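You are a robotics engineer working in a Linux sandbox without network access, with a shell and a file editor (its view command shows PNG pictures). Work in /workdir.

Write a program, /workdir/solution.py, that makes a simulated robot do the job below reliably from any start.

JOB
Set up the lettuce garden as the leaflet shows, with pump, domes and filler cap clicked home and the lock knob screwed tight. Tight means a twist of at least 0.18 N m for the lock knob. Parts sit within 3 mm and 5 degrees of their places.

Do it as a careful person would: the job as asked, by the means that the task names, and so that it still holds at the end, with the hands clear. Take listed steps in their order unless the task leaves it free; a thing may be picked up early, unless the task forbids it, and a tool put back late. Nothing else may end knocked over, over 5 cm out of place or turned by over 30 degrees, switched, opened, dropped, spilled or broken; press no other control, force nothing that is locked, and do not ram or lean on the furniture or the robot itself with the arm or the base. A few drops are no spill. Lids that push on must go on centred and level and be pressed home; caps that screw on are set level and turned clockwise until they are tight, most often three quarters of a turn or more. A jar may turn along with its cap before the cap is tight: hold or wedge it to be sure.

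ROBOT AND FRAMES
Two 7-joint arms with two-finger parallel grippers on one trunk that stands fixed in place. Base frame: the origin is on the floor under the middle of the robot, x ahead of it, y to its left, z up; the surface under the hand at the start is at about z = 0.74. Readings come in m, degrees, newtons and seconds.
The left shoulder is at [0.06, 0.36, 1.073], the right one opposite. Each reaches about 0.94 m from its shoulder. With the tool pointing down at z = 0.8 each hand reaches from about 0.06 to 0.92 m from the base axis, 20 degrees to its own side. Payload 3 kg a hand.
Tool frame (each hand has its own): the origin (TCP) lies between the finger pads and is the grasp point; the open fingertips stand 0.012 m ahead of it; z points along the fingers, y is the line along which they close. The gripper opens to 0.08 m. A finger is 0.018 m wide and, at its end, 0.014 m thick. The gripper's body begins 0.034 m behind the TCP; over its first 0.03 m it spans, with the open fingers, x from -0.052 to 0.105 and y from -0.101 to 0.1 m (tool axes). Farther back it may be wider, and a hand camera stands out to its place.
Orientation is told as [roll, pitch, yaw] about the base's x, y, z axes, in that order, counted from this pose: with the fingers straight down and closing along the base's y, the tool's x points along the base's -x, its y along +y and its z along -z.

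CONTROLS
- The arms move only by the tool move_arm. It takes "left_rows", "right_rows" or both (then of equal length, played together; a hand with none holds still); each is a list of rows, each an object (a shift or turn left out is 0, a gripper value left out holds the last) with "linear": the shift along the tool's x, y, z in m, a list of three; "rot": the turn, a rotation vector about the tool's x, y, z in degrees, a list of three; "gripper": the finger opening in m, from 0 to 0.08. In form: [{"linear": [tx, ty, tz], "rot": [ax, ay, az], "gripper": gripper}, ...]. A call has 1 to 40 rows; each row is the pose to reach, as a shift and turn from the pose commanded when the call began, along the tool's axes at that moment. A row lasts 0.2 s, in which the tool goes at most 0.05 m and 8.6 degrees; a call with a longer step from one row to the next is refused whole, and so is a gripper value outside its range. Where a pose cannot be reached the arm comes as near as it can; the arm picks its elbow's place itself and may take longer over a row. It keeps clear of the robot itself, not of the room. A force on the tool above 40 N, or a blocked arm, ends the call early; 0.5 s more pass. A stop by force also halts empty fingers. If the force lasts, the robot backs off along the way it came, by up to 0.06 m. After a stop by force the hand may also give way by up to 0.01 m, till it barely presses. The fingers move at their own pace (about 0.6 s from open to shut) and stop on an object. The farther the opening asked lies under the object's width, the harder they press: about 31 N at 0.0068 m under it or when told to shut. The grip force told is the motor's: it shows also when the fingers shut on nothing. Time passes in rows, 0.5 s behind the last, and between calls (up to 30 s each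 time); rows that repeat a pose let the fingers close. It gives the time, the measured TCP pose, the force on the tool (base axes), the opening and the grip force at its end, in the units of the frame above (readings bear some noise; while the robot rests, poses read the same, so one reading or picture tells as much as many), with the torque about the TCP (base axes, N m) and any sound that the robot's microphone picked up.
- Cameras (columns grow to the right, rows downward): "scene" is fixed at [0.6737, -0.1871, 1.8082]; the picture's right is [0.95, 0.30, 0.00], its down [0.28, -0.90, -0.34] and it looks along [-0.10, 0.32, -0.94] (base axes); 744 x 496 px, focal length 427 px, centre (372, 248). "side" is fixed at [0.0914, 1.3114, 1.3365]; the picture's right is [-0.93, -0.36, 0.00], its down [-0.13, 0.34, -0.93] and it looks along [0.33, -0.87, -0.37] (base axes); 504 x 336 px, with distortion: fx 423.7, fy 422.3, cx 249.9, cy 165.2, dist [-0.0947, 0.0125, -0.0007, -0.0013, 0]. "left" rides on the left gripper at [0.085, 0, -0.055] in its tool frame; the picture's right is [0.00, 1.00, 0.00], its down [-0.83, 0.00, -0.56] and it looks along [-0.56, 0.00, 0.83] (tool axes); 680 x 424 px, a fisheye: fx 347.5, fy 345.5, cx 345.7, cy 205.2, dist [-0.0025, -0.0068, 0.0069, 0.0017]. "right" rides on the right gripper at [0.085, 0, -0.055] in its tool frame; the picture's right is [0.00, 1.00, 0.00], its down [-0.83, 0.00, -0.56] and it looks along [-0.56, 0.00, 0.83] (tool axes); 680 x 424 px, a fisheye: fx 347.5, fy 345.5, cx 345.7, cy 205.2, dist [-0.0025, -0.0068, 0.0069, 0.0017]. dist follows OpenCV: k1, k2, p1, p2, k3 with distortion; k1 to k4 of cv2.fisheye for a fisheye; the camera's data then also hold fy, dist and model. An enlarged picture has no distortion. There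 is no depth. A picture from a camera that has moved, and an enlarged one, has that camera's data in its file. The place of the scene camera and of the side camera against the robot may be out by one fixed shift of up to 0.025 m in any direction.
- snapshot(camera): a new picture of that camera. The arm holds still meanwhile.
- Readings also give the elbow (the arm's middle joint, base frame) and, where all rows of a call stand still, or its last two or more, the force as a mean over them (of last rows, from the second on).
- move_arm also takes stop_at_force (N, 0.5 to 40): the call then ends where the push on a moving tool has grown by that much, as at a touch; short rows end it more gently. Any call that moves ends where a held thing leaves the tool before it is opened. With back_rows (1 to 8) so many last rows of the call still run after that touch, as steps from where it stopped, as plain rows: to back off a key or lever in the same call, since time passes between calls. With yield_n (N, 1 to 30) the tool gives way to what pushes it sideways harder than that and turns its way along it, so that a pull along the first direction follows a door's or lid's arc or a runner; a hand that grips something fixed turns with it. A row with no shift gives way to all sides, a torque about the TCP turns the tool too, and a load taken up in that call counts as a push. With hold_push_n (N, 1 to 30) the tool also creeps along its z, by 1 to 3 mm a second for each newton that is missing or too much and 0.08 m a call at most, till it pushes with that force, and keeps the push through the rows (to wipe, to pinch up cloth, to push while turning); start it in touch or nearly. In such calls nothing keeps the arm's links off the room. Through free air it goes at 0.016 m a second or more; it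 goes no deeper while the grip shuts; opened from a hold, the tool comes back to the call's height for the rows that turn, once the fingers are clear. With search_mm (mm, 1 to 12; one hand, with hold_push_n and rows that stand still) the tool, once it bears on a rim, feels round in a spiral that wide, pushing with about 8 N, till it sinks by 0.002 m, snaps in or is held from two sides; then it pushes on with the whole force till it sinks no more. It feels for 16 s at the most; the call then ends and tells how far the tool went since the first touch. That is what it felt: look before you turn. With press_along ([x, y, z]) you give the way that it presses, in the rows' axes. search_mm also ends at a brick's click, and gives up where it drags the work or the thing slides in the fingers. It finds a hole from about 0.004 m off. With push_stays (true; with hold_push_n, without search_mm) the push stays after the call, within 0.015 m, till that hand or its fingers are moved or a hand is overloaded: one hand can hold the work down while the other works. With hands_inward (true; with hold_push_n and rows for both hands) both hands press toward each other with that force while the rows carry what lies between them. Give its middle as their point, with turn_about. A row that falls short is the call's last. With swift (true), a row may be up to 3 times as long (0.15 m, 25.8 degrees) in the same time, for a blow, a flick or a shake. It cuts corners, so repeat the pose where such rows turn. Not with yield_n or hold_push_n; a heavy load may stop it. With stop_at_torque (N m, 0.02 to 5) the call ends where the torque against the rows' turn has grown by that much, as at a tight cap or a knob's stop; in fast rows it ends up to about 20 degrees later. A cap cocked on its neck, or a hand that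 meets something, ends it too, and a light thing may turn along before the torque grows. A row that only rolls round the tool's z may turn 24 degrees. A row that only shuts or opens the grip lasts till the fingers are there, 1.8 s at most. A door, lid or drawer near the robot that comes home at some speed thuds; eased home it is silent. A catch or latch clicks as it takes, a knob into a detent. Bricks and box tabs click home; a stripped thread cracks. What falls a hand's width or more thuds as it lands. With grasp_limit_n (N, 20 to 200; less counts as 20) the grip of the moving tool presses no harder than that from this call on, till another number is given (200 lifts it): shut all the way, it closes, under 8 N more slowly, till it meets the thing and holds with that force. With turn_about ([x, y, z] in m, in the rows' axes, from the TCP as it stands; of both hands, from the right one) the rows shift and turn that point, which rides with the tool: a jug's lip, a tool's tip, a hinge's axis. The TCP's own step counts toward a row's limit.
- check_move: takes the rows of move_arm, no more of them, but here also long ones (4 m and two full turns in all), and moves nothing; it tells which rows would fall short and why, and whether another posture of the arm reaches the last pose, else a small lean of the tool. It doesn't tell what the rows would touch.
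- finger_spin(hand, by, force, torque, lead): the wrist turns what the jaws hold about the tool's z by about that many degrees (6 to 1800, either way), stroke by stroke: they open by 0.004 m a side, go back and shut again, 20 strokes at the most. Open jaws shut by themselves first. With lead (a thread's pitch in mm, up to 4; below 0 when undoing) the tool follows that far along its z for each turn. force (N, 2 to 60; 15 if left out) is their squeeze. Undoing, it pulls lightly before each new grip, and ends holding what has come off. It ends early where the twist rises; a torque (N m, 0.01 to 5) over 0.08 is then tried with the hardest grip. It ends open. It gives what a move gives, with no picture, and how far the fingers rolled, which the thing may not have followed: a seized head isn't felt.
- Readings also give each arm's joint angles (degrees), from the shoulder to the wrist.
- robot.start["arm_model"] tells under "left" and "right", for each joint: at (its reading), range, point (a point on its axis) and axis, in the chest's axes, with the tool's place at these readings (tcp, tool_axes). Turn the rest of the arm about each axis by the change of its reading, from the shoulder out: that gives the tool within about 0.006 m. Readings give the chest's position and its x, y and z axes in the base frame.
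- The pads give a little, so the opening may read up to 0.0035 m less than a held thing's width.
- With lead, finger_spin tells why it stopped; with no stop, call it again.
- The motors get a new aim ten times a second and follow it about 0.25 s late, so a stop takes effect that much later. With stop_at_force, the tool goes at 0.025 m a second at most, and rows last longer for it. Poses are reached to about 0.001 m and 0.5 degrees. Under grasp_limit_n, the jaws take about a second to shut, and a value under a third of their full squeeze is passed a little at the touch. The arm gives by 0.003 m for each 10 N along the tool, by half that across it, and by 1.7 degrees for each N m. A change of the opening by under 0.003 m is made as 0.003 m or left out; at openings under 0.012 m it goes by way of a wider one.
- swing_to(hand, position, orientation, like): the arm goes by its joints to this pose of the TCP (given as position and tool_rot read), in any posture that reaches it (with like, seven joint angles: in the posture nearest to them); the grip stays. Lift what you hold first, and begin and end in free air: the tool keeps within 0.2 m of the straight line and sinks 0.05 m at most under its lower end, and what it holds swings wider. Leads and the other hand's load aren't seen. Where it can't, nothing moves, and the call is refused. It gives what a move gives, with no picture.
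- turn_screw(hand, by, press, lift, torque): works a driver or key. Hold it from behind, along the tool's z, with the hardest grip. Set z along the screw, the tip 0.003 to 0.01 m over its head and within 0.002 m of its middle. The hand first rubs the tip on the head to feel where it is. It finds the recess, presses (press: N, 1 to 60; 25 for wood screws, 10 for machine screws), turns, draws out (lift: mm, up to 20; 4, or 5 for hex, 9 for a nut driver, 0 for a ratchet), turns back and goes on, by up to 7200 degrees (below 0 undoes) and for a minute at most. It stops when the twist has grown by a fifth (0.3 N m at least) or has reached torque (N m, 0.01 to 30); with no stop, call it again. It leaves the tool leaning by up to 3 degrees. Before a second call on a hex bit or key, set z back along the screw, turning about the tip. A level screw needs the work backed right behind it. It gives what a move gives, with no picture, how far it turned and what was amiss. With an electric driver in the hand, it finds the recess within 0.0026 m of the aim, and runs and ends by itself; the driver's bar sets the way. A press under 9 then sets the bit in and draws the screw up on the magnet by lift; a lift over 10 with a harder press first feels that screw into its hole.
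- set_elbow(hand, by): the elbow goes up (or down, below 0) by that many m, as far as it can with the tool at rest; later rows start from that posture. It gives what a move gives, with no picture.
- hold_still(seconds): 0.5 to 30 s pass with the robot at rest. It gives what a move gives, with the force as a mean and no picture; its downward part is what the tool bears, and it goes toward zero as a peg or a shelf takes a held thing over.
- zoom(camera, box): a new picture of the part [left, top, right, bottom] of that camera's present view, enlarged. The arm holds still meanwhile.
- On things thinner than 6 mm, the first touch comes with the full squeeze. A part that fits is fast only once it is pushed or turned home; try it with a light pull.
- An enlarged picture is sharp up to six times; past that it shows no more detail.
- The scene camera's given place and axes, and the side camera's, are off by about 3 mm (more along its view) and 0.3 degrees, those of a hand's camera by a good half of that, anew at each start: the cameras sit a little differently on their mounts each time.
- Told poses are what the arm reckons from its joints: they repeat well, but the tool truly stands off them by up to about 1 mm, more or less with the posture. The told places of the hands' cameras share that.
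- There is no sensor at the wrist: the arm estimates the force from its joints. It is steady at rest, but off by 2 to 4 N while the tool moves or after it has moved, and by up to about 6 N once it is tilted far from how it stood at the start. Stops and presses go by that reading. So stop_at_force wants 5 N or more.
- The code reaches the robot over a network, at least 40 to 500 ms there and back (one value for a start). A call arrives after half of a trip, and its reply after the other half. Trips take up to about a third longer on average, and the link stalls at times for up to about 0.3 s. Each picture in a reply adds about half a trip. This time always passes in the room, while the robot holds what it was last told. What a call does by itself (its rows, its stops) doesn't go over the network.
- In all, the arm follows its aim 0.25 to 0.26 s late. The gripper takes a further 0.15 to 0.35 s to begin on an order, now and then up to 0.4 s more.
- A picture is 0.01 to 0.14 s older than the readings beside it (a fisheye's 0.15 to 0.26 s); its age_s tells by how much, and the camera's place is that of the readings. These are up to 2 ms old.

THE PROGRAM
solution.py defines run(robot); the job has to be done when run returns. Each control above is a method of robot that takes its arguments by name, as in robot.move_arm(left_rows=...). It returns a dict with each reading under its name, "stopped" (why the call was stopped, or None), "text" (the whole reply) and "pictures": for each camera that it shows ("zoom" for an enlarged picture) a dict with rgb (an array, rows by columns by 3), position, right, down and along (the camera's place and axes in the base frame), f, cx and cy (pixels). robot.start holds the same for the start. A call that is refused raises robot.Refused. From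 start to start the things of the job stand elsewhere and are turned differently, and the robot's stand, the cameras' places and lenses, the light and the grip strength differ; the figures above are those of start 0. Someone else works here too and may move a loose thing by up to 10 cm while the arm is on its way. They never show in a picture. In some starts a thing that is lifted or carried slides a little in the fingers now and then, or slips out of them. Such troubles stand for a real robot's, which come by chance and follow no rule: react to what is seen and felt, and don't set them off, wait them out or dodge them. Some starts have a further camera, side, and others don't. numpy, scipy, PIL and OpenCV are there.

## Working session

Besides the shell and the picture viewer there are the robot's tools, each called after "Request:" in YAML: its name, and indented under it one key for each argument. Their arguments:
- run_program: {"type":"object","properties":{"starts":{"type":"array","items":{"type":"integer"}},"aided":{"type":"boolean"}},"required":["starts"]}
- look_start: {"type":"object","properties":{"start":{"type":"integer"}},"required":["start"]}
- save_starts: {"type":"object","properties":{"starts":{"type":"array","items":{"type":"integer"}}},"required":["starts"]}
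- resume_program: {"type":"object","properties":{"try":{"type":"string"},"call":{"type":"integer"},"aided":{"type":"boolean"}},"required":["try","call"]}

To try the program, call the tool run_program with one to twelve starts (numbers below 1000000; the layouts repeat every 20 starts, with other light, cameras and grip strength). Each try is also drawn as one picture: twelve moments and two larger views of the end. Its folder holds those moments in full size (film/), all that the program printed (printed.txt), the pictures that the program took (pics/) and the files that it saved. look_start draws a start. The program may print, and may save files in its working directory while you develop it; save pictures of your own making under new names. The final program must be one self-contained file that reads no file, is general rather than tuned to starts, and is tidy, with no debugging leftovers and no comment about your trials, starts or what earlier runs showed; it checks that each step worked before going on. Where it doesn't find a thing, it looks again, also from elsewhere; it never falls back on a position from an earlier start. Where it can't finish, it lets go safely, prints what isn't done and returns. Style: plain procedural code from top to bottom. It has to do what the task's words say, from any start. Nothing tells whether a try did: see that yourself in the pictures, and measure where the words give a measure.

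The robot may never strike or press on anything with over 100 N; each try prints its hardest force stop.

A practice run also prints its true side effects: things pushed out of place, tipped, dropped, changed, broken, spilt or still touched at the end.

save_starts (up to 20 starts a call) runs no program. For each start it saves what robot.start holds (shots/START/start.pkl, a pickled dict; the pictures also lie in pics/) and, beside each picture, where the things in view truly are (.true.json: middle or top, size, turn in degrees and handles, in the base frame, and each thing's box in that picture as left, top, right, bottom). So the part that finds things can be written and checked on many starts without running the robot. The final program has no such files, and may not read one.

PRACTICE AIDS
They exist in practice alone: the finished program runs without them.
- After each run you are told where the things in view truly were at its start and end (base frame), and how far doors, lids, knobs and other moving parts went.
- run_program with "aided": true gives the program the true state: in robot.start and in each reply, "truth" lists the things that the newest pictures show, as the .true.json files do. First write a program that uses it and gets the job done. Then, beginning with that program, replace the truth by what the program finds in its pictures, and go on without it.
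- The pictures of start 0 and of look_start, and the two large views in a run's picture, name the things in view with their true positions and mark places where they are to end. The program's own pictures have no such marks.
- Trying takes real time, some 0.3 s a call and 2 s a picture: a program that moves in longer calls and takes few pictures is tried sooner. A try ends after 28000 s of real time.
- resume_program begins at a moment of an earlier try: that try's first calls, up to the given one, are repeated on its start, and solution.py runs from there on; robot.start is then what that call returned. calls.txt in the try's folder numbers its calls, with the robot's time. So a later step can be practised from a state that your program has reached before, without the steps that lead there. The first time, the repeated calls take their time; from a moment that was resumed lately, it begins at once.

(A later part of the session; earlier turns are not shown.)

Request:
run_program:
  starts: [151,152,153,154,155,156,157,158,159,160,161,162]

```text
start 151: the program ran to its end; ended at 1220 s after 756 calls; force stops 0; side effects: none; picture: runs/051_start151/film.png
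truly, at the start (base frame, m): garden base middle [0.513, 0.084, 0.782], turned -83.0 degrees; grow deck middle [0.565, 0.404, 0.757], turned -87.0 degrees; water gauge middle [0.535, 0.262, 0.785], turned -87.0 degrees; grow basket middle [0.461, 0.47, 0.771], turned -87.0 degrees; seed plug middle [0.402, 0.468, 0.774], turned -87.0 degrees; grow basket middle [0.465, 0.403, 0.771], turned -87.0 degrees; seed plug middle [0.406, 0.4, 0.774], turned -87.0 degrees; grow basket middle [0.468, 0.335, 0.771], turned -87.0 degrees; seed plug middle [0.409, 0.332, 0.774], turned -87.0 degrees; grow basket middle [0.471, 0.267, 0.771], turned -87.0 degrees; seed plug middle [0.412, 0.264, 0.774], turned -87.0 degrees; lamp post middle [0.587, -0.311, 0.859], turned -91.0 degrees; lamp hood middle [0.543, -0.168, 0.757], turned -91.0 degrees; water pump middle [0.6, 0.265, 0.768], turned -87.0 degrees; grow dome middle [0.359, 0.032, 0.758], turned 107.0 degrees; grow dome middle [0.407, -0.154, 0.762], turned -91.0 degrees
truly, at the end (base frame, m): garden base middle [0.513, 0.083, 0.782], turned -83.0 degrees; grow deck middle [0.5, 0.081, 0.832], turned -83.0 degrees; water gauge middle [0.536, 0.085, 0.811], turned -96.0 degrees; grow basket middle [0.481, 0.017, 0.812], turned -80.0 degrees; seed plug middle [0.482, 0.017, 0.819], turned -68.0 degrees; grow basket middle [0.521, 0.145, 0.812], turned -124.0 degrees; seed plug middle [0.52, 0.145, 0.819], turned -63.0 degrees; grow basket middle [0.466, 0.14, 0.812], turned -127.0 degrees; seed plug middle [0.466, 0.139, 0.819], turned -67.0 degrees; grow basket middle [0.535, 0.022, 0.812], turned -35.0 degrees; seed plug middle [0.535, 0.022, 0.819], turned -80.0 degrees; lamp post middle [0.572, 0.09, 0.881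], turned -83.0 degrees; lamp hood middle [0.52, 0.084, 0.978], turned -84.0 degrees; water pump middle [0.499, 0.082, 0.77], turned -83.0 degrees; grow dome middle [0.466, 0.14, 0.855], turned 114.0 degrees; grow dome middle [0.535, 0.022, 0.855], turned -83.0 degrees
At the dome: the dome is not where it was.
The lettuce garden is set up.

start 152: the program ran to its end; ended at 1444 s after 736 calls; force stops 0; side effects: none; picture: runs/051_start152/film.png
truly, at the start (base frame, m): garden base middle [0.695, 0.098, 0.782], turned -80.0 degrees; grow deck middle [0.712, 0.415, 0.757], turned -90.0 degrees; water gauge middle [0.675, 0.275, 0.785], turned -90.0 degrees; grow basket middle [0.612, 0.487, 0.771], turned -90.0 degrees; seed plug middle [0.553, 0.487, 0.774], turned -90.0 degrees; grow basket middle [0.612, 0.419, 0.771], turned -90.0 degrees; seed plug middle [0.553, 0.419, 0.774], turned -90.0 degrees; grow basket middle [0.612, 0.351, 0.771], turned -90.0 degrees; seed plug middle [0.553, 0.351, 0.774], turned -90.0 degrees; grow basket middle [0.612, 0.283, 0.771], turned -90.0 degrees; seed plug middle [0.553, 0.283, 0.774], turned -90.0 degrees; lamp post middle [0.751, -0.29, 0.859], turned -88.0 degrees; lamp hood middle [0.699, -0.149, 0.757], turned -88.0 degrees; water pump middle [0.74, 0.275, 0.768], turned -90.0 degrees; grow dome middle [0.5, -0.075, 0.758], turned 160.0 degrees; grow dome middle [0.563, -0.142, 0.762], turned -88.0 degrees
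truly, at the end (base frame, m): garden base middle [0.697, 0.098, 0.782], turned -79.0 degrees; grow deck middle [0.683, 0.095, 0.832], turned -80.0 degrees; water gauge middle [0.719, 0.102, 0.811], turned -95.0 degrees; grow basket middle [0.721, 0.039, 0.812], turned -80.0 degrees; seed plug middle [0.721, 0.039, 0.819], turned -95.0 degrees; grow basket middle [0.667, 0.029, 0.812], turned -124.0 degrees; seed plug middle [0.667, 0.029, 0.819], turned -65.0 degrees; grow basket middle [0.646, 0.151, 0.812], turned -125.0 degrees; seed plug middle [0.645, 0.152, 0.819], turned -65.0 degrees; grow basket middle [0.699, 0.16, 0.812], turned -52.0 degrees; seed plug middle [0.699, 0.161, 0.819], turned -96.0 degrees; lamp post middle [0.755, 0.109, 0.881], turned -79.0 degrees; lamp hood middle [0.703, 0.1, 0.978], turned -80.0 degrees; water pump middle [0.683, 0.096, 0.77], turned -79.0 degrees; grow dome middle [0.646, 0.151, 0.855], turned 170.0 degrees; grow dome middle [0.699, 0.16, 0.855], turned -36.0 degrees
The lettuce garden is set up.

start 153: the program ran to its end; ended at 1361 s after 731 calls; force stops 1, the hardest at 40 N; side effects: none; picture: runs/051_start153/film.png
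truly, at the start (base frame, m): garden base middle [0.57, 0.023, 0.782], turned 3.0 degrees; grow deck middle [0.613, 0.307, 0.757], turned -91.0 degrees; water gauge middle [0.575, 0.168, 0.785], turned -91.0 degrees; grow basket middle [0.514, 0.38, 0.771], turned -91.0 degrees; seed plug middle [0.455, 0.381, 0.774], turned -91.0 degrees; grow basket middle [0.513, 0.312, 0.771], turned -91.0 degrees; seed plug middle [0.454, 0.313, 0.774], turned -91.0 degrees; grow basket middle [0.513, 0.244, 0.771], turned -91.0 degrees; seed plug middle [0.454, 0.245, 0.774], turned -91.0 degrees; grow basket middle [0.512, 0.176, 0.771], turned -91.0 degrees; seed plug middle [0.453, 0.177, 0.774], turned -91.0 degrees; lamp post middle [0.663, -0.426, 0.859], turned -94.0 degrees; lamp hood middle [0.625, -0.281, 0.757], turned -94.0 degrees; water pump middle [0.64, 0.167, 0.768], turned -91.0 degrees; grow dome middle [0.603, -0.114, 0.758], turned -65.0 degrees; grow dome middle [0.49, -0.261, 0.762], turned -94.0 degrees
truly, at the end (base frame, m): garden base middle [0.572, 0.024, 0.782], turned 3.0 degrees; grow deck middle [0.574, 0.011, 0.832], turned 3.0 degrees; water gauge middle [0.572, 0.047, 0.811], turned -88.0 degrees; grow basket middle [0.514, -0.018, 0.812], turned -139.0 degrees; seed plug middle [0.513, -0.018, 0.819], turned -122.0 degrees; grow basket middle [0.511, 0.036, 0.812], turned -134.0 degrees; seed plug middle [0.512, 0.036, 0.819], turned -117.0 degrees; grow basket middle [0.638, -0.013, 0.812], turned -132.0 degrees; seed plug middle [0.639, -0.012, 0.819], turned -116.0 degrees; grow basket middle [0.635, 0.042, 0.812], turned -134.0 degrees; seed plug middle [0.635, 0.043, 0.819], turned -88.0 degrees; lamp post middle [0.57, 0.083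, 0.881], turned -87.0 degrees; lamp hood middle [0.573, 0.031, 0.978], turned 3.0 degrees; water pump middle [0.573, 0.01, 0.77], turned 3.0 degrees; grow dome middle [0.635, 0.042, 0.855], turned -62.0 degrees; grow dome middle [0.638, -0.013, 0.855], turned -134.0 degrees
At the dome: the dome is not where it was.
The lettuce garden is set up.

start 154: the program ran to its end; ended at 1475 s after 761 calls; force stops 0; side effects: none; picture: runs/051_start154/film.png
truly, at the start (base frame, m): garden base middle [0.707, 0.1, 0.782], turned -99.0 degrees; grow deck middle [0.762, 0.415, 0.757], turned -90.0 degrees; water gauge middle [0.725, 0.275, 0.785], turned -90.0 degrees; grow basket middle [0.662, 0.487, 0.771], turned -90.0 degrees; seed plug middle [0.603, 0.487, 0.774], turned -90.0 degrees; grow basket middle [0.662, 0.419, 0.771], turned -90.0 degrees; seed plug middle [0.603, 0.419, 0.774], turned -90.0 degrees; grow basket middle [0.662, 0.351, 0.771], turned -90.0 degrees; seed plug middle [0.603, 0.351, 0.774], turned -90.0 degrees; grow basket middle [0.662, 0.283, 0.771], turned -90.0 degrees; seed plug middle [0.603, 0.283, 0.774], turned -90.0 degrees; lamp post middle [0.84, -0.329, 0.859], turned -80.0 degrees; lamp hood middle [0.769, -0.197, 0.757], turned -80.0 degrees; water pump middle [0.79, 0.275, 0.768], turned -90.0 degrees; grow dome middle [0.561, -0.025, 0.758], turned 46.0 degrees; grow dome middle [0.633, -0.209, 0.762], turned -80.0 degrees
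truly, at the end (base frame, m): garden base middle [0.708, 0.099, 0.782], turned -99.0 degrees; grow deck middle [0.695, 0.101, 0.832], turned -99.0 degrees; water gauge middle [0.731, 0.095, 0.811], turned -84.0 degrees; grow basket middle [0.659, 0.044, 0.812], turned -99.0 degrees; seed plug middle [0.712, 0.034, 0.819], turned -84.0 degrees; grow basket middle [0.732, 0.158, 0.812], turned -54.0 degrees; seed plug middle [0.659, 0.044, 0.819], turned -114.0 degrees; grow basket middle [0.678, 0.167, 0.812], turned -54.0 degrees; seed plug middle [0.678, 0.167, 0.819], turned -114.0 degrees; grow basket middle [0.712, 0.035, 0.812], turned -53.0 degrees; seed plug middle [0.732, 0.158, 0.819], turned -84.0 degrees; lamp post middle [0.767, 0.089, 0.881], turned -99.0 degrees; lamp hood middle [0.715, 0.098, 0.978], turned -100.0 degrees; water pump middle [0.695, 0.101, 0.77], turned -99.0 degrees; grow dome middle [0.678, 0.167, 0.855], turned 37.0 degrees; grow dome middle [0.732, 0.158, 0.855], turned -74.0 degrees
The lettuce garden is set up.

start 155: the program ran to its end; ended at 1413 s after 712 calls; force stops 0; side effects: none; picture: runs/051_start155/film.png
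truly, at the start (base frame, m): garden base middle [0.56, 0.038, 0.782], turned 91.0 degrees; grow deck middle [0.652, 0.354, 0.757], turned -88.0 degrees; water gauge middle [0.621, 0.212, 0.785], turned -88.0 degrees; grow basket middle [0.549, 0.422, 0.771], turned -88.0 degrees; seed plug middle [0.49, 0.419, 0.774], turned -88.0 degrees; grow basket middle [0.552, 0.354, 0.771], turned -88.0 degrees; seed plug middle [0.493, 0.351, 0.774], turned -88.0 degrees; grow basket middle [0.555, 0.286, 0.771], turned -88.0 degrees; seed plug middle [0.496, 0.283, 0.774], turned -88.0 degrees; grow basket middle [0.558, 0.218, 0.771], turned -88.0 degrees; seed plug middle [0.499, 0.215, 0.774], turned -88.0 degrees; lamp post middle [0.696, -0.352, 0.859], turned -83.0 degrees; lamp hood middle [0.632, -0.217, 0.757], turned -83.0 degrees; water pump middle [0.686, 0.215, 0.768], turned -88.0 degrees; grow dome middle [0.68, -0.034, 0.758], turned 123.0 degrees; grow dome middle [0.495, -0.223, 0.762], turned -83.0 degrees
truly, at the end (base frame, m): garden base middle [0.561, 0.042, 0.782], turned 91.0 degrees; grow deck middle [0.574, 0.043, 0.832], turned 91.0 degrees; water gauge middle [0.538, 0.042, 0.811], turned -72.0 degrees; grow basket middle [0.547, -0.019, 0.812], turned -56.0 degrees; seed plug middle [0.546, -0.018, 0.819], turned -85.0 degrees; grow basket middle [0.601, -0.019, 0.812], turned -126.0 degrees; seed plug middle [0.599, -0.019, 0.819], turned -14.0 degrees; grow basket middle [0.6, 0.105, 0.812], turned -47.0 degrees; seed plug middle [0.599, 0.105, 0.819], turned -60.0 degrees; grow basket middle [0.546, 0.105, 0.812], turned -33.0 degrees; seed plug middle [0.546, 0.105, 0.819], turned -55.0 degrees; lamp post middle [0.502, 0.042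, 0.881], turned -89.0 degrees; lamp hood middle [0.554, 0.043, 0.978], turned 90.0 degrees; water pump middle [0.575, 0.042, 0.77], turned -89.0 degrees; grow dome middle [0.546, 0.105, 0.855], turned 4.0 degrees; grow dome middle [0.6, 0.105, 0.855], turned -86.0 degrees
The lettuce garden is set up.

start 156: the program ran to its end; ended at 1407 s after 726 calls; force stops 0; side effects: none; picture: runs/051_start156/film.png
truly, at the start (base frame, m): garden base middle [0.621, -0.044, 0.782], turned -14.0 degrees; grow deck middle [0.667, 0.256, 0.757], turned -89.0 degrees; water gauge middle [0.633, 0.116, 0.785], turned -89.0 degrees; grow basket middle [0.565, 0.326, 0.771], turned -89.0 degrees; seed plug middle [0.506, 0.325, 0.774], turned -89.0 degrees; grow basket middle [0.567, 0.258, 0.771], turned -89.0 degrees; seed plug middle [0.508, 0.257, 0.774], turned -89.0 degrees; grow basket middle [0.568, 0.19, 0.771], turned -89.0 degrees; seed plug middle [0.51, 0.189, 0.774], turned -89.0 degrees; grow basket middle [0.57, 0.122, 0.771], turned -89.0 degrees; seed plug middle [0.511, 0.121, 0.774], turned -89.0 degrees; lamp post middle [0.695, -0.455, 0.859], turned -90.0 degrees; lamp hood middle [0.649, -0.313, 0.757], turned -90.0 degrees; water pump middle [0.698, 0.117, 0.768], turned -89.0 degrees; grow dome middle [0.453, -0.22, 0.758], turned 54.0 degrees; grow dome middle [0.512, -0.301, 0.762], turned -90.0 degrees
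truly, at the end (base frame, m): garden base middle [0.621, -0.044, 0.782], turned -14.0 degrees; grow deck middle [0.619, -0.057, 0.832], turned -14.0 degrees; water gauge middle [0.628, -0.021, 0.811], turned -43.0 degrees; grow basket middle [0.551, -0.067, 0.812], turned -61.0 degrees; seed plug middle [0.552, -0.067, 0.819], turned -120.0 degrees; grow basket middle [0.565, -0.015, 0.812], turned -59.0 degrees; seed plug middle [0.566, -0.015, 0.819], turned -118.0 degrees; grow basket middle [0.672, -0.098, 0.812], turned -60.0 degrees; seed plug middle [0.672, -0.098, 0.819], turned -118.0 degrees; grow basket middle [0.687, -0.045, 0.812], turned -140.0 degrees; seed plug middle [0.687, -0.045, 0.819], turned -87.0 degrees; lamp post middle [0.635, 0.014, 0.881], turned -104.0 degrees; lamp hood middle [0.623, -0.037, 0.978], turned -14.0 degrees; water pump middle [0.618, -0.057, 0.77], turned -13.0 degrees; grow dome middle [0.687, -0.045, 0.855], turned 68.0 degrees; grow dome middle [0.672, -0.098, 0.855], turned -76.0 degrees
At the dome: the dome is not where it was.
The lettuce garden is set up.

start 157: the program ran to its end; ended at 1291 s after 711 calls; force stops 0; side effects: none; picture: runs/051_start157/film.png
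truly, at the start (base frame, m): garden base middle [0.484, 0.002, 0.782], turned -76.0 degrees; grow deck middle [0.612, 0.315, 0.757], turned -90.0 degrees; water gauge middle [0.575, 0.175, 0.785], turned -90.0 degrees; grow basket middle [0.512, 0.387, 0.771], turned -90.0 degrees; seed plug middle [0.453, 0.387, 0.774], turned -90.0 degrees; grow basket middle [0.512, 0.319, 0.771], turned -90.0 degrees; seed plug middle [0.453, 0.319, 0.774], turned -90.0 degrees; grow basket middle [0.512, 0.251, 0.771], turned -90.0 degrees; seed plug middle [0.453, 0.251, 0.774], turned -90.0 degrees; grow basket middle [0.512, 0.183, 0.771], turned -90.0 degrees; seed plug middle [0.453, 0.183, 0.774], turned -90.0 degrees; lamp post middle [0.657, -0.448, 0.859], turned -91.0 degrees; lamp hood middle [0.612, -0.306, 0.757], turned -91.0 degrees; water pump middle [0.64, 0.175, 0.768], turned -90.0 degrees; grow dome middle [0.646, -0.103, 0.758], turned -85.0 degrees; grow dome middle [0.476, -0.293, 0.762], turned -91.0 degrees
truly, at the end (base frame, m): garden base middle [0.485, 0.002, 0.782], turned -76.0 degrees; grow deck middle [0.471, -0.002, 0.832], turned -76.0 degrees; water gauge middle [0.506, 0.007, 0.811], turned -91.0 degrees; grow basket middle [0.429, 0.052, 0.812], turned -121.0 degrees; seed plug middle [0.428, 0.053, 0.819], turned -91.0 degrees; grow basket middle [0.482, 0.066, 0.812], turned -121.0 degrees; seed plug middle [0.481, 0.066, 0.819], turned -61.0 degrees; grow basket middle [0.459, -0.069, 0.812], turned -121.0 degrees; seed plug middle [0.458, -0.07, 0.819], turned -61.0 degrees; grow basket middle [0.512, -0.056, 0.812], turned -105.0 degrees; seed plug middle [0.513, -0.056, 0.819], turned -48.0 degrees; lamp post middle [0.542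, 0.015, 0.881], turned -76.0 degrees; lamp hood middle [0.491, 0.003, 0.978], turned -76.0 degrees; water pump middle [0.471, -0.002, 0.77], turned -76.0 degrees; grow dome middle [0.512, -0.056, 0.855], turned -99.0 degrees; grow dome middle [0.459, -0.069, 0.855], turned -91.0 degrees
The lettuce garden is set up.

start 158: the program ran to its end; ended at 1259 s after 718 calls; force stops 0; side effects: none; picture: runs/051_start158/film.png
truly, at the start (base frame, m): garden base middle [0.566, 0.137, 0.782], turned 103.0 degrees; grow deck middle [0.602, 0.453, 0.757], turned -89.0 degrees; water gauge middle [0.566, 0.312, 0.785], turned -89.0 degrees; grow basket middle [0.501, 0.524, 0.771], turned -89.0 degrees; seed plug middle [0.442, 0.523, 0.774], turned -89.0 degrees; grow basket middle [0.502, 0.456, 0.771], turned -89.0 degrees; seed plug middle [0.443, 0.455, 0.774], turned -89.0 degrees; grow basket middle [0.502, 0.388, 0.771], turned -89.0 degrees; seed plug middle [0.443, 0.387, 0.774], turned -89.0 degrees; grow basket middle [0.503, 0.32, 0.771], turned -89.0 degrees; seed plug middle [0.444, 0.319, 0.774], turned -89.0 degrees; lamp post middle [0.65, -0.269, 0.859], turned -90.0 degrees; lamp hood middle [0.605, -0.126, 0.757], turned -90.0 degrees; water pump middle [0.631, 0.313, 0.768], turned -89.0 degrees; grow dome middle [0.422, 0.052, 0.758], turned -86.0 degrees; grow dome middle [0.469, -0.113, 0.762], turned -90.0 degrees
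truly, at the end (base frame, m): garden base middle [0.564, 0.137, 0.782], turned 103.0 degrees; grow deck middle [0.578, 0.141, 0.832], turned 103.0 degrees; water gauge middle [0.543, 0.132, 0.811], turned -91.0 degrees; grow basket middle [0.538, 0.194, 0.812], turned -92.0 degrees; seed plug middle [0.538, 0.195, 0.819], turned -91.0 degrees; grow basket middle [0.591, 0.208, 0.812], turned -121.0 degrees; seed plug middle [0.591, 0.209, 0.819], turned -62.0 degrees; grow basket middle [0.619, 0.087, 0.812], turned -121.0 degrees; seed plug middle [0.619, 0.087, 0.819], turned -62.0 degrees; grow basket middle [0.566, 0.073, 0.812], turned -45.0 degrees; seed plug middle [0.566, 0.073, 0.819], turned -90.0 degrees; lamp post middle [0.507, 0.124, 0.881], turned -77.0 degrees; lamp hood middle [0.558, 0.136, 0.978], turned 103.0 degrees; water pump middle [0.578, 0.14, 0.77], turned -77.0 degrees; grow dome middle [0.619, 0.087, 0.855], turned -89.0 degrees; grow dome middle [0.591, 0.208, 0.855], turned -123.0 degrees
The lettuce garden is set up.

start 159: the program ran to its end; ended at 1305 s after 746 calls; force stops 1, the hardest at 40 N; side effects: none; picture: runs/051_start159/film.png
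truly, at the start (base frame, m): garden base middle [0.703, -0.005, 0.782], turned 27.0 degrees; grow deck middle [0.762, 0.315, 0.757], turned -90.0 degrees; water gauge middle [0.725, 0.175, 0.785], turned -90.0 degrees; grow basket middle [0.662, 0.387, 0.771], turned -90.0 degrees; seed plug middle [0.603, 0.387, 0.774], turned -90.0 degrees; grow basket middle [0.662, 0.319, 0.771], turned -90.0 degrees; seed plug middle [0.603, 0.319, 0.774], turned -90.0 degrees; grow basket middle [0.662, 0.251, 0.771], turned -90.0 degrees; seed plug middle [0.603, 0.251, 0.774], turned -90.0 degrees; grow basket middle [0.662, 0.183, 0.771], turned -90.0 degrees; seed plug middle [0.603, 0.183, 0.774], turned -90.0 degrees; lamp post middle [0.801, -0.421, 0.859], turned -86.0 degrees; lamp hood middle [0.744, -0.283, 0.757], turned -86.0 degrees; water pump middle [0.79, 0.175, 0.768], turned -90.0 degrees; grow dome middle [0.602, -0.216, 0.762], turned -86.0 degrees; grow dome middle [0.607, -0.281, 0.762], turned -86.0 degrees
truly, at the end (base frame, m): garden base middle [0.703, -0.004, 0.782], turned 27.0 degrees; grow deck middle [0.71, -0.017, 0.832], turned 27.0 degrees; water gauge middle [0.694, 0.016, 0.811], turned -123.0 degrees; grow basket middle [0.666, -0.069, 0.812], turned -108.0 degrees; seed plug middle [0.667, -0.069, 0.819], turned -64.0 degrees; grow basket middle [0.643, -0.021, 0.812], turned -107.0 degrees; seed plug middle [0.643, -0.022, 0.819], turned -83.0 degrees; grow basket middle [0.777, -0.012, 0.812], turned -168.0 degrees; seed plug middle [0.777, -0.012, 0.819], turned -61.0 degrees; grow basket middle [0.753, 0.035, 0.812], turned -123.0 degrees; seed plug middle [0.753, 0.034, 0.819], turned -93.0 degrees; lamp post middle [0.677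, 0.049, 0.881], turned -63.0 degrees; lamp hood middle [0.701, 0.002, 0.978], turned 27.0 degrees; water pump middle [0.71, -0.016, 0.77], turned -153.0 degrees; grow dome middle [0.753, 0.035, 0.855], turned -119.0 degrees; grow dome middle [0.777, -0.012, 0.855], turned -55.0 degrees
At the deck: the deck has slipped.
The lettuce garden is set up.

start 160: the program ran to its end; ended at 1313 s after 741 calls; force stops 0; side effects: none; picture: runs/051_start160/film.png
truly, at the start (base frame, m): garden base middle [0.588, 0.155, 0.782], turned -84.0 degrees; grow deck middle [0.612, 0.465, 0.757], turned -90.0 degrees; water gauge middle [0.575, 0.325, 0.785], turned -90.0 degrees; grow basket middle [0.512, 0.537, 0.771], turned -90.0 degrees; seed plug middle [0.453, 0.537, 0.774], turned -90.0 degrees; grow basket middle [0.512, 0.469, 0.771], turned -90.0 degrees; seed plug middle [0.453, 0.469, 0.774], turned -90.0 degrees; grow basket middle [0.512, 0.401, 0.771], turned -90.0 degrees; seed plug middle [0.453, 0.401, 0.774], turned -90.0 degrees; grow basket middle [0.512, 0.333, 0.771], turned -90.0 degrees; seed plug middle [0.453, 0.333, 0.774], turned -90.0 degrees; lamp post middle [0.655, -0.269, 0.859], turned -91.0 degrees; lamp hood middle [0.611, -0.126, 0.757], turned -91.0 degrees; water pump middle [0.64, 0.325, 0.768], turned -90.0 degrees; grow dome middle [0.457, 0.064, 0.758], turned -30.0 degrees; grow dome middle [0.475, -0.112, 0.762], turned -91.0 degrees
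truly, at the end (base frame, m): garden base middle [0.589, 0.155, 0.782], turned -84.0 degrees; grow deck middle [0.574, 0.154, 0.832], turned -84.0 degrees; water gauge middle [0.611, 0.157, 0.811], turned -99.0 degrees; grow basket middle [0.607, 0.094, 0.812], turned -84.0 degrees; seed plug middle [0.607, 0.094, 0.819], turned -84.0 degrees; grow basket middle [0.553, 0.089, 0.812], turned -127.0 degrees; seed plug middle [0.554, 0.089, 0.819], turned -113.0 degrees; grow basket middle [0.595, 0.219, 0.812], turned -130.0 degrees; seed plug middle [0.595, 0.219, 0.819], turned -114.0 degrees; grow basket middle [0.542, 0.213, 0.812], turned -39.0 degrees; seed plug middle [0.542, 0.213, 0.819], turned -54.0 degrees; lamp post middle [0.648, 0.16, 0.881], turned -84.0 degrees; lamp hood middle [0.596, 0.155, 0.978], turned -85.0 degrees; water pump middle [0.575, 0.153, 0.77], turned -84.0 degrees; grow dome middle [0.542, 0.213, 0.855], turned -25.0 degrees; grow dome middle [0.595, 0.219, 0.855], turned -41.0 degrees
The lettuce garden is set up.

start 161: the program ran to its end; ended at 1464 s after 773 calls; force stops 0; side effects: none; picture: runs/051_start161/film.png
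truly, at the start (base frame, m): garden base middle [0.641, 0.156, 0.782], turned -7.0 degrees; grow deck middle [0.717, 0.445, 0.757], turned -87.0 degrees; water gauge middle [0.688, 0.304, 0.785], turned -87.0 degrees; grow basket middle [0.613, 0.512, 0.771], turned -87.0 degrees; seed plug middle [0.554, 0.508, 0.774], turned -87.0 degrees; grow basket middle [0.617, 0.444, 0.771], turned -87.0 degrees; seed plug middle [0.558, 0.44, 0.774], turned -87.0 degrees; grow basket middle [0.62, 0.376, 0.771], turned -87.0 degrees; seed plug middle [0.562, 0.372, 0.774], turned -87.0 degrees; grow basket middle [0.624, 0.308, 0.771], turned -87.0 degrees; seed plug middle [0.566, 0.304, 0.774], turned -87.0 degrees; lamp post middle [0.755, -0.273, 0.859], turned -93.0 degrees; lamp hood middle [0.717, -0.129, 0.757], turned -93.0 degrees; water pump middle [0.753, 0.307, 0.768], turned -87.0 degrees; grow dome middle [0.719, 0.031, 0.758], turned -104.0 degrees; grow dome middle [0.582, -0.109, 0.762], turned -93.0 degrees
truly, at the end (base frame, m): garden base middle [0.642, 0.156, 0.782], turned -7.0 degrees; grow deck middle [0.641, 0.142, 0.832], turned -7.0 degrees; water gauge middle [0.645, 0.177, 0.811], turned -33.0 degrees; grow basket middle [0.7, 0.107, 0.812], turned -168.0 degrees; seed plug middle [0.706, 0.161, 0.819], turned -93.0 degrees; grow basket middle [0.583, 0.176, 0.812], turned -49.0 degrees; seed plug middle [0.7, 0.108, 0.819], turned -63.0 degrees; grow basket middle [0.576, 0.123, 0.812], turned -77.0 degrees; seed plug middle [0.576, 0.123, 0.819], turned -63.0 degrees; grow basket middle [0.706, 0.161, 0.812], turned -61.0 degrees; seed plug middle [0.583, 0.177, 0.819], turned -69.0 degrees; lamp post middle [0.649, 0.215, 0.881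], turned -97.0 degrees; lamp hood middle [0.643, 0.163, 0.978], turned -7.0 degrees; water pump middle [0.64, 0.143, 0.77], turned -6.0 degrees; grow dome middle [0.706, 0.161, 0.855], turned 176.0 degrees; grow dome middle [0.583, 0.176, 0.855], turned -114.0 degrees
At the hood: the hood has slipped.
The lettuce garden is set up.

start 162: the program ran to its end; ended at 1216 s after 710 calls; force stops 0; side effects: none; picture: runs/051_start162/film.png
truly, at the start (base frame, m): garden base middle [0.48, -0.009, 0.782], turned -3.0 degrees; grow deck middle [0.612, 0.265, 0.757], turned -90.0 degrees; water gauge middle [0.575, 0.125, 0.785], turned -90.0 degrees; grow basket middle [0.512, 0.337, 0.771], turned -90.0 degrees; seed plug middle [0.453, 0.337, 0.774], turned -90.0 degrees; grow basket middle [0.512, 0.269, 0.771], turned -90.0 degrees; seed plug middle [0.453, 0.269, 0.774], turned -90.0 degrees; grow basket middle [0.512, 0.201, 0.771], turned -90.0 degrees; seed plug middle [0.453, 0.201, 0.774], turned -90.0 degrees; grow basket middle [0.512, 0.133, 0.771], turned -90.0 degrees; seed plug middle [0.453, 0.133, 0.774], turned -90.0 degrees; lamp post middle [0.653, -0.432, 0.859], turned -81.0 degrees; lamp hood middle [0.585, -0.299, 0.757], turned -81.0 degrees; water pump middle [0.64, 0.125, 0.768], turned -90.0 degrees; grow dome middle [0.411, -0.133, 0.758], turned 44.0 degrees; grow dome middle [0.449, -0.308, 0.762], turned -81.0 degrees
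truly, at the end (base frame, m): garden base middle [0.481, -0.008, 0.782], turned -3.0 degrees; grow deck middle [0.481, -0.022, 0.832], turned -3.0 degrees; water gauge middle [0.483, 0.014, 0.811], turned -153.0 degrees; grow basket middle [0.419, -0.045, 0.812], turned -48.0 degrees; seed plug middle [0.419, -0.046, 0.819], turned -63.0 degrees; grow basket middle [0.421, 0.009, 0.812], turned -139.0 degrees; seed plug middle [0.421, 0.009, 0.819], turned -64.0 degrees; grow basket middle [0.542, -0.052, 0.812], turned -49.0 degrees; seed plug middle [0.543, -0.053, 0.819], turned -65.0 degrees; grow basket middle [0.545, 0.003, 0.812], turned -47.0 degrees; seed plug middle [0.545, 0.002, 0.819], turned -48.0 degrees; lamp post middle [0.484, 0.051, 0.881], turned -93.0 degrees; lamp hood middle [0.481, -0.002, 0.978], turned -3.0 degrees; water pump middle [0.48, -0.022, 0.77], turned -3.0 degrees; grow dome middle [0.545, 0.003, 0.855], turned 42.0 degrees; grow dome middle [0.421, 0.009, 0.855], turned -55.0 degrees
The lettuce garden is set up.
```

```bash
cd /workdir && cat dev/ends.py && python dev/ends.py runs/051_* ; ls runs/051_start153 runs/051_start153/film; for s in 153 159; do echo == $s; grep -n -i -B3 -A3 "force" runs/051_start$s/calls.txt | grep -i -v "stop_at_force" | head -30; done; head -5 runs/051_start153/calls.txt
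```

```text
"""sheet of the garden in the last film frame of each try"""
import sys, glob, cv2, numpy as np
ims = []
for d in sys.argv[1:]:
    fs = sorted(glob.glob(d + '/film/*.png')); a = cv2.imread(fs[-1]); b = a.astype(np.float32)
    g = ((b[..., 1] > 1.25 * b[..., 2]) & (b[..., 1] > 1.25 * b[..., 0]) & (b[..., 1] > 40)).astype(np.float32)
    s = cv2.GaussianBlur(g, (0, 0), a.shape[0] / 25); y, x = np.unravel_index(s.argmax(), s.shape); k = a.shape[0] // 4
    c = cv2.resize(cv2.getRectSubPix(a, (2 * k, 2 * k), (float(x), float(y))), (420, 420), interpolation=cv2.INTER_CUBIC)
    cv2.putText(c, d.split('start')[-1], (4, 22), 0, .7, (0, 0, 255), 2, cv2.LINE_AA); ims.append(c)
while len(ims) % 3: ims.append(ims[0] * 0)
cv2.imwrite('/tmp/m.png', np.vstack([np.hstack(ims[i:i + 3]) for i in range(0, len(ims), 3)]))
runs/051_start153:
calls.txt
film
film.png
pics
printed.txt
solution.py

runs/051_start153/film:
00_0s.png
01_37s.png
02_99s.png
03_165s.png
04_232s.png
05_319s.png
06_442s.png
07_607s.png
08_787s.png
09_976s.png
10_1142s.png
11_1361s.png
== 153
== 159
1 0.9 s move_arm
2 2.7 s swing_to
3 4.3 s move_arm
4 6.7 s swing_to
5 8.3 s move_arm
```

View /tmp/m.png

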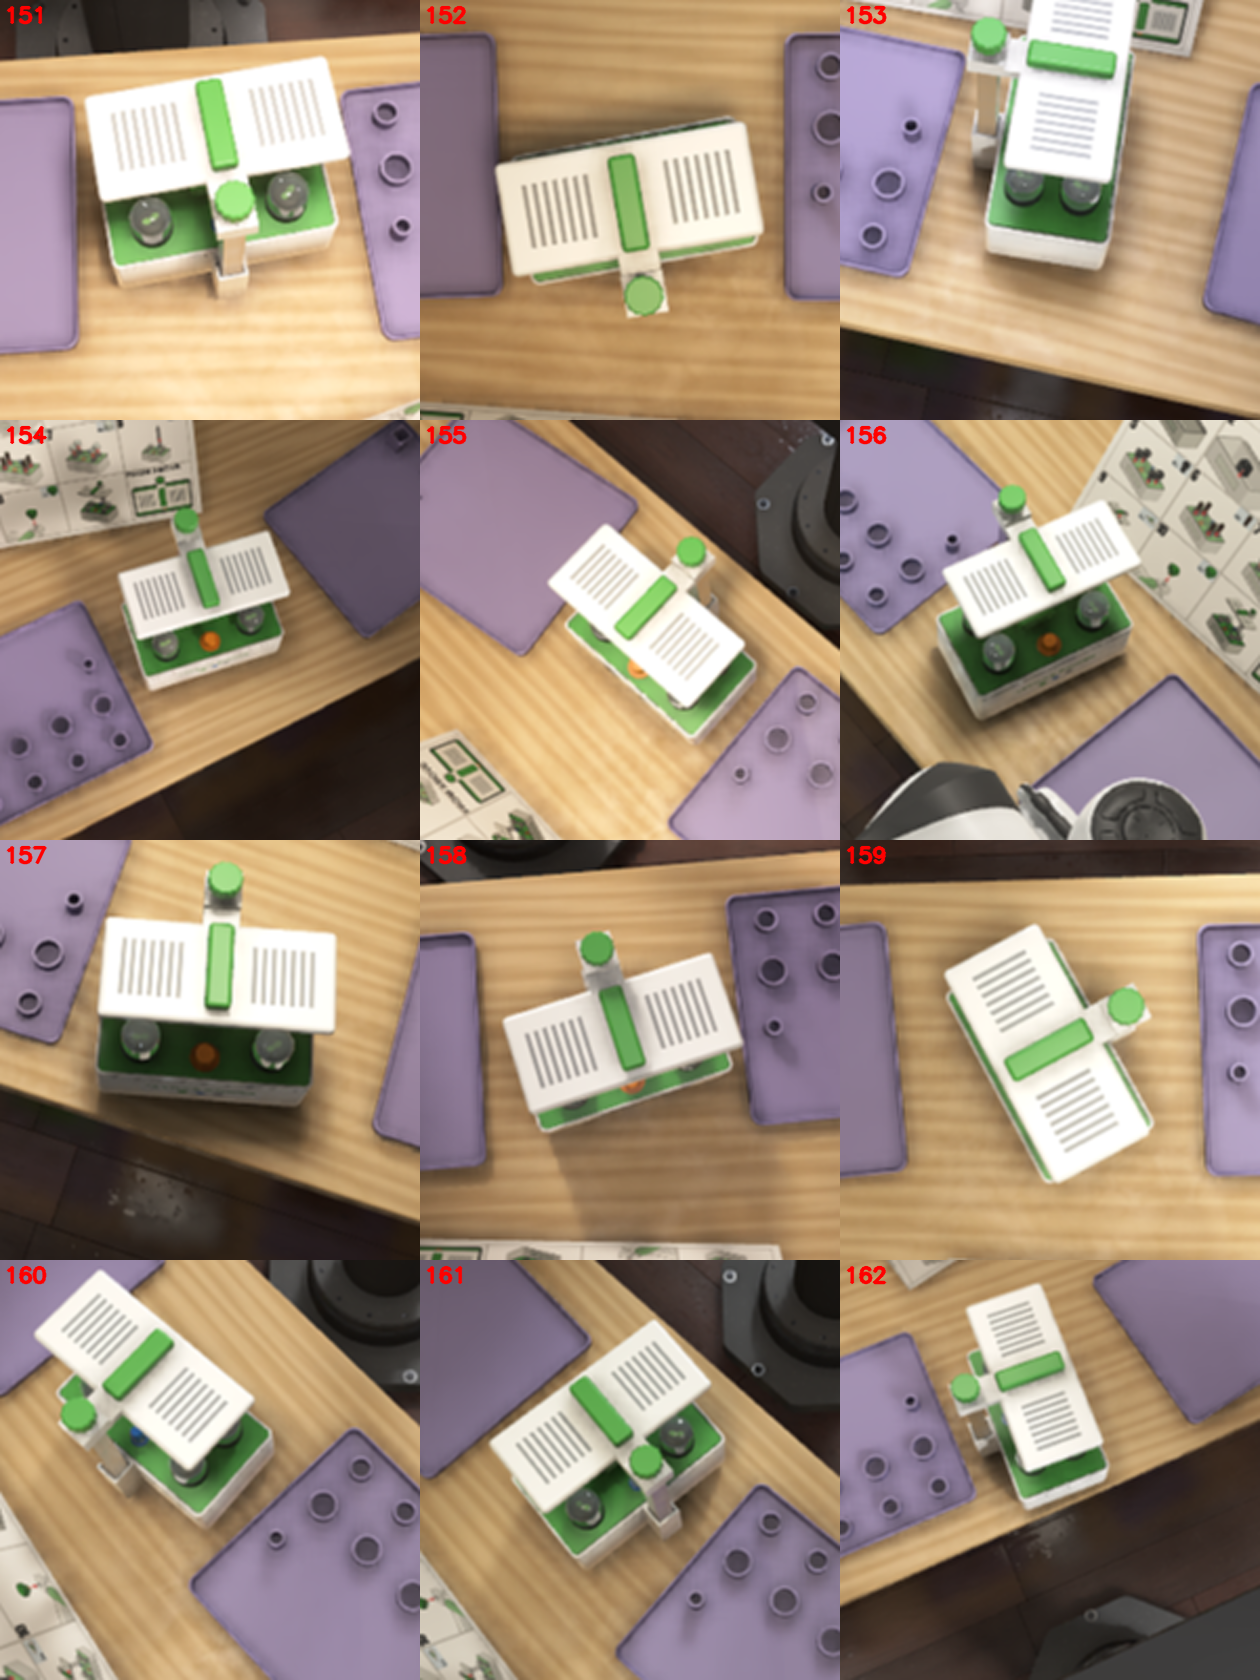

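```bash
cd /workdir && cat dev/mk.sh dev/m_run.py dev/hook.py dev/rep.py; for s in 153 159; do echo == $s; cat runs/051_start$s/printed.txt; awk '{print $4}' runs/051_start$s/calls.txt | sort | uniq -c; tail -32 runs/051_start$s/calls.txt | tr '\n' ';'; echo; done; grep -n "note(" src/*.py | wc -l
```

```text
#!/bin/bash
cd /workdir; cat src/[a-z]_*.py dev/hook.py "$@" > solution.py; python -m py_compile solution.py && wc -l solution.py

_run = run
def run(robot):
    _pk.dump({k: v for k, v in robot.start.items() if k != 'pictures'}, open('start.pkl', 'wb'))
    try:
        _run(_Robot(robot))
    except Exception:
        note(_tb.format_exc()); print(_tb.format_exc()[-400:])
    note('real', _tm.time() - _dev.t0, 'calls', _dev.calls)

import pickle as _pk, time as _tm, traceback as _tb
np.set_printoptions(precision=2, suppress=True, linewidth=200)
_look, _command = look, command
_dev = NS(n=0, calls=0, tag='', save=True, truth=[], log=open('log.txt', 'w', buffering=1), t0=_tm.time())
def _fmt(x):
    if isinstance(x, (float, np.floating)): return '%.3g' % x
    if isinstance(x, NS): return ' '.join(f'{k}={_fmt(v)}' for k, v in vars(x).items() if not isinstance(v, (np.ndarray, NS, list)))
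    if isinstance(x, np.ndarray) and abs(x).max() < 1.3 and x.size == 3 and x[2] > .7 and x[0] > .3: return str(x.round(4).tolist())
    return str(x).replace('\n', ' / ')
def note(*a):
    _dev.log.write(f'#{_dev.calls} v{_dev.n} c{_tm.process_time():.0f} ' + ' '.join(map(_fmt, a)) + '\n')
def _true(t):
    n = t['name'].split()[-1]; c = np.array(t['centre']); T = upright([c[0], c[1], t['foot_top_z'][0]], t['yaw'])
    return n, T @ {'base': offset(0, -14.1), 'deck': offset(0, 0, 6), 'hood': offset(0, 51.2)}.get(n, np.eye(4))
def err(kind, pose):
    c = [(p, t) for t in _dev.truth for n, p in [_true(t)] if n == kind]
    if not c: return 'err -'
    p, t = min(c, key=lambda x: norm((x[0] - pose)[:3, 3]))
    return 'err %s yaw %.0f tilt %s' % (((pose - p)[:3, 3] / MM).round(1), (heading(pose[:, 0]) - t['yaw'] + 45) % 90 - 45 if LOOKS[kind].period else 0, t['tilt']) if norm((pose - p)[:3, 3]) < .04 else 'err -'
def look(hand, point, radius):
    v = _look(hand, point, radius); _dev.n += 1; v.name = f'v{_dev.n:03d}_{[f.name for f in _tb.extract_stack(limit=3) if not f.name.startswith("look")][-1]}'
    if _dev.save:
        cv2.imwrite(v.name + '.jpg', v.rgb[..., ::-1], [cv2.IMWRITE_JPEG_QUALITY, 95, cv2.IMWRITE_JPEG_SAMPLING_FACTOR, cv2.IMWRITE_JPEG_SAMPLING_FACTOR_444])
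        _pk.dump({**{k: x for k, x in vars(v).items() if k != 'rgb'}, 'hand': hand, 'things': state.things, 'load': state.load, 'mounts': state.mount, 'truth': _dev.truth, 'calls': _dev.calls}, open(v.name + '.pkl', 'wb'))
    return v
class _Robot:
    def __init__(s, r): s.r, s.start, s.Refused = r, r.start, r.Refused
    def __getattr__(s, name):
        def call(**kw):
            _dev.calls += 1
            r = getattr(s.r, name)(**kw)
            if r.get('truth') and name == 'zoom': _dev.truth = r['truth']
            if name != 'zoom':
                h = kw.get('hand') or next((x for x in HANDS if x + '_rows' in kw), None)
                o = {k: (len(v) if k.endswith('rows') else v) for k, v in kw.items() if k != 'press_along'}
                rest = ' / '.join(l for l in r['text'].split('\n') if not l.startswith(('left_', 'right_', 'chest', 'time_s')) and 'joints allow' not in l)
                if h: _dev.log.write(f"   .{_dev.calls} t={r['time_s']} {name} {o} p={r[h+'_position']} r={r[h+'_tool_rot']} F={r[h+'_wrist_force']} M={r[h+'_moment']} w={r[h+'_grip_width']} g={r[h+'_grip_force']} E={r[h+'_elbow']} J={[round(a) for a in r[h+'_joint angles']]} STOP={r['stopped']} | {rest}\n")
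            return r
        return call
"""short report of runs: troubles and outliers"""
import sys, re, glob, os
for d in sys.argv[1:]:
    L = open(d + '/log.txt').read().split('\n'); N = [l for l in L if l and not l.startswith('   .')]
    E = [[float(x) for x in m.group(1).split(',')] for l in L for m in [re.search(r'E=\[([^\]]*)\]', l)] if m]
    q = {}
    for l in N:
        w = l.split()
        if len(w) > 5 and w[3] in ('sight', 'again', 'host', 'placed', 'calibrated', 'pinned', 'guide'): q.setdefault((w[3], w[4]), []).append(float(w[5]))
    low = ' '.join(f'{a}.{k}={min(v):.2f}' for (a, k), v in q.items() if min(v) < (0.33 if k == 'knob' or (a, k) == ('placed', 'plug') else 0.68 if a == 'calibrated' else 0.47))
    print('==', os.path.basename(d), N[-1][:60], 'Ey %.3f' % min(e[1] for e in E), 'thud' * any('thud' in l for l in L), low)
    for l in N:
        if 'entry dome' not in l and re.search(r'TROUBLE|weak|SLID|STOPPED|REPLACED|search|seek|swing|Error|survey \{\'|press \w+ 30', l) or l.startswith(' '): print("  ", l[:130])
== 153
At the dome: the dome is not where it was.
The lettuce garden is set up.
      4 finger_spin
    148 hold_still
    354 move_arm
     77 swing_to
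    148 zoom
700 1131.7 s zoom;701 1133.5 s move_arm;702 1136.7 s move_arm;703 1138.0 s hold_still;704 1138.3 s zoom;705 1140.4 s move_arm;706 1142.2 s move_arm;707 1143.8 s move_arm;708 1146.3 s move_arm;709 1149.0 s swing_to;710 1150.3 s hold_still;711 1150.5 s zoom;712 1152.0 s hold_still;713 1152.3 s zoom;714 1153.7 s hold_still;715 1153.9 s zoom;716 1156.0 s move_arm;717 1157.7 s move_arm;718 1160.1 s move_arm;719 1162.4 s move_arm;720 1224.7 s finger_spin;721 1288.0 s finger_spin;722 1333.3 s finger_spin;723 1346.1 s finger_spin;724 1347.6 s move_arm;725 1348.8 s move_arm;726 1350.3 s move_arm;727 1351.2 s move_arm;728 1352.6 s move_arm;729 1356.3 s move_arm;730 1359.3 s swing_to;731 1360.7 s move_arm;
== 159
At the deck: the deck has slipped.
The lettuce garden is set up.
      4 finger_spin
    151 hold_still
    360 move_arm
     80 swing_to
    151 zoom
715 1086.5 s zoom;716 1088.1 s move_arm;717 1090.6 s move_arm;718 1091.7 s hold_still;719 1091.9 s zoom;720 1093.7 s move_arm;721 1095.6 s move_arm;722 1097.1 s move_arm;723 1099.5 s move_arm;724 1101.6 s swing_to;725 1102.8 s hold_still;726 1102.9 s zoom;727 1104.3 s hold_still;728 1104.4 s zoom;729 1105.6 s hold_still;730 1105.7 s zoom;731 1107.7 s move_arm;732 1109.3 s move_arm;733 1111.5 s move_arm;734 1113.8 s move_arm;735 1176.6 s finger_spin;736 1240.5 s finger_spin;737 1277.5 s finger_spin;738 1290.3 s finger_spin;739 1291.8 s move_arm;740 1293.0 s move_arm;741 1294.5 s move_arm;742 1295.3 s move_arm;743 1296.4 s move_arm;744 1300.0 s move_arm;745 1303.7 s swing_to;746 1305.0 s move_arm;
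26
```

```bash
cd /workdir && dev/mk.sh dev/m_run.py
```

```text
1598 solution.py
```

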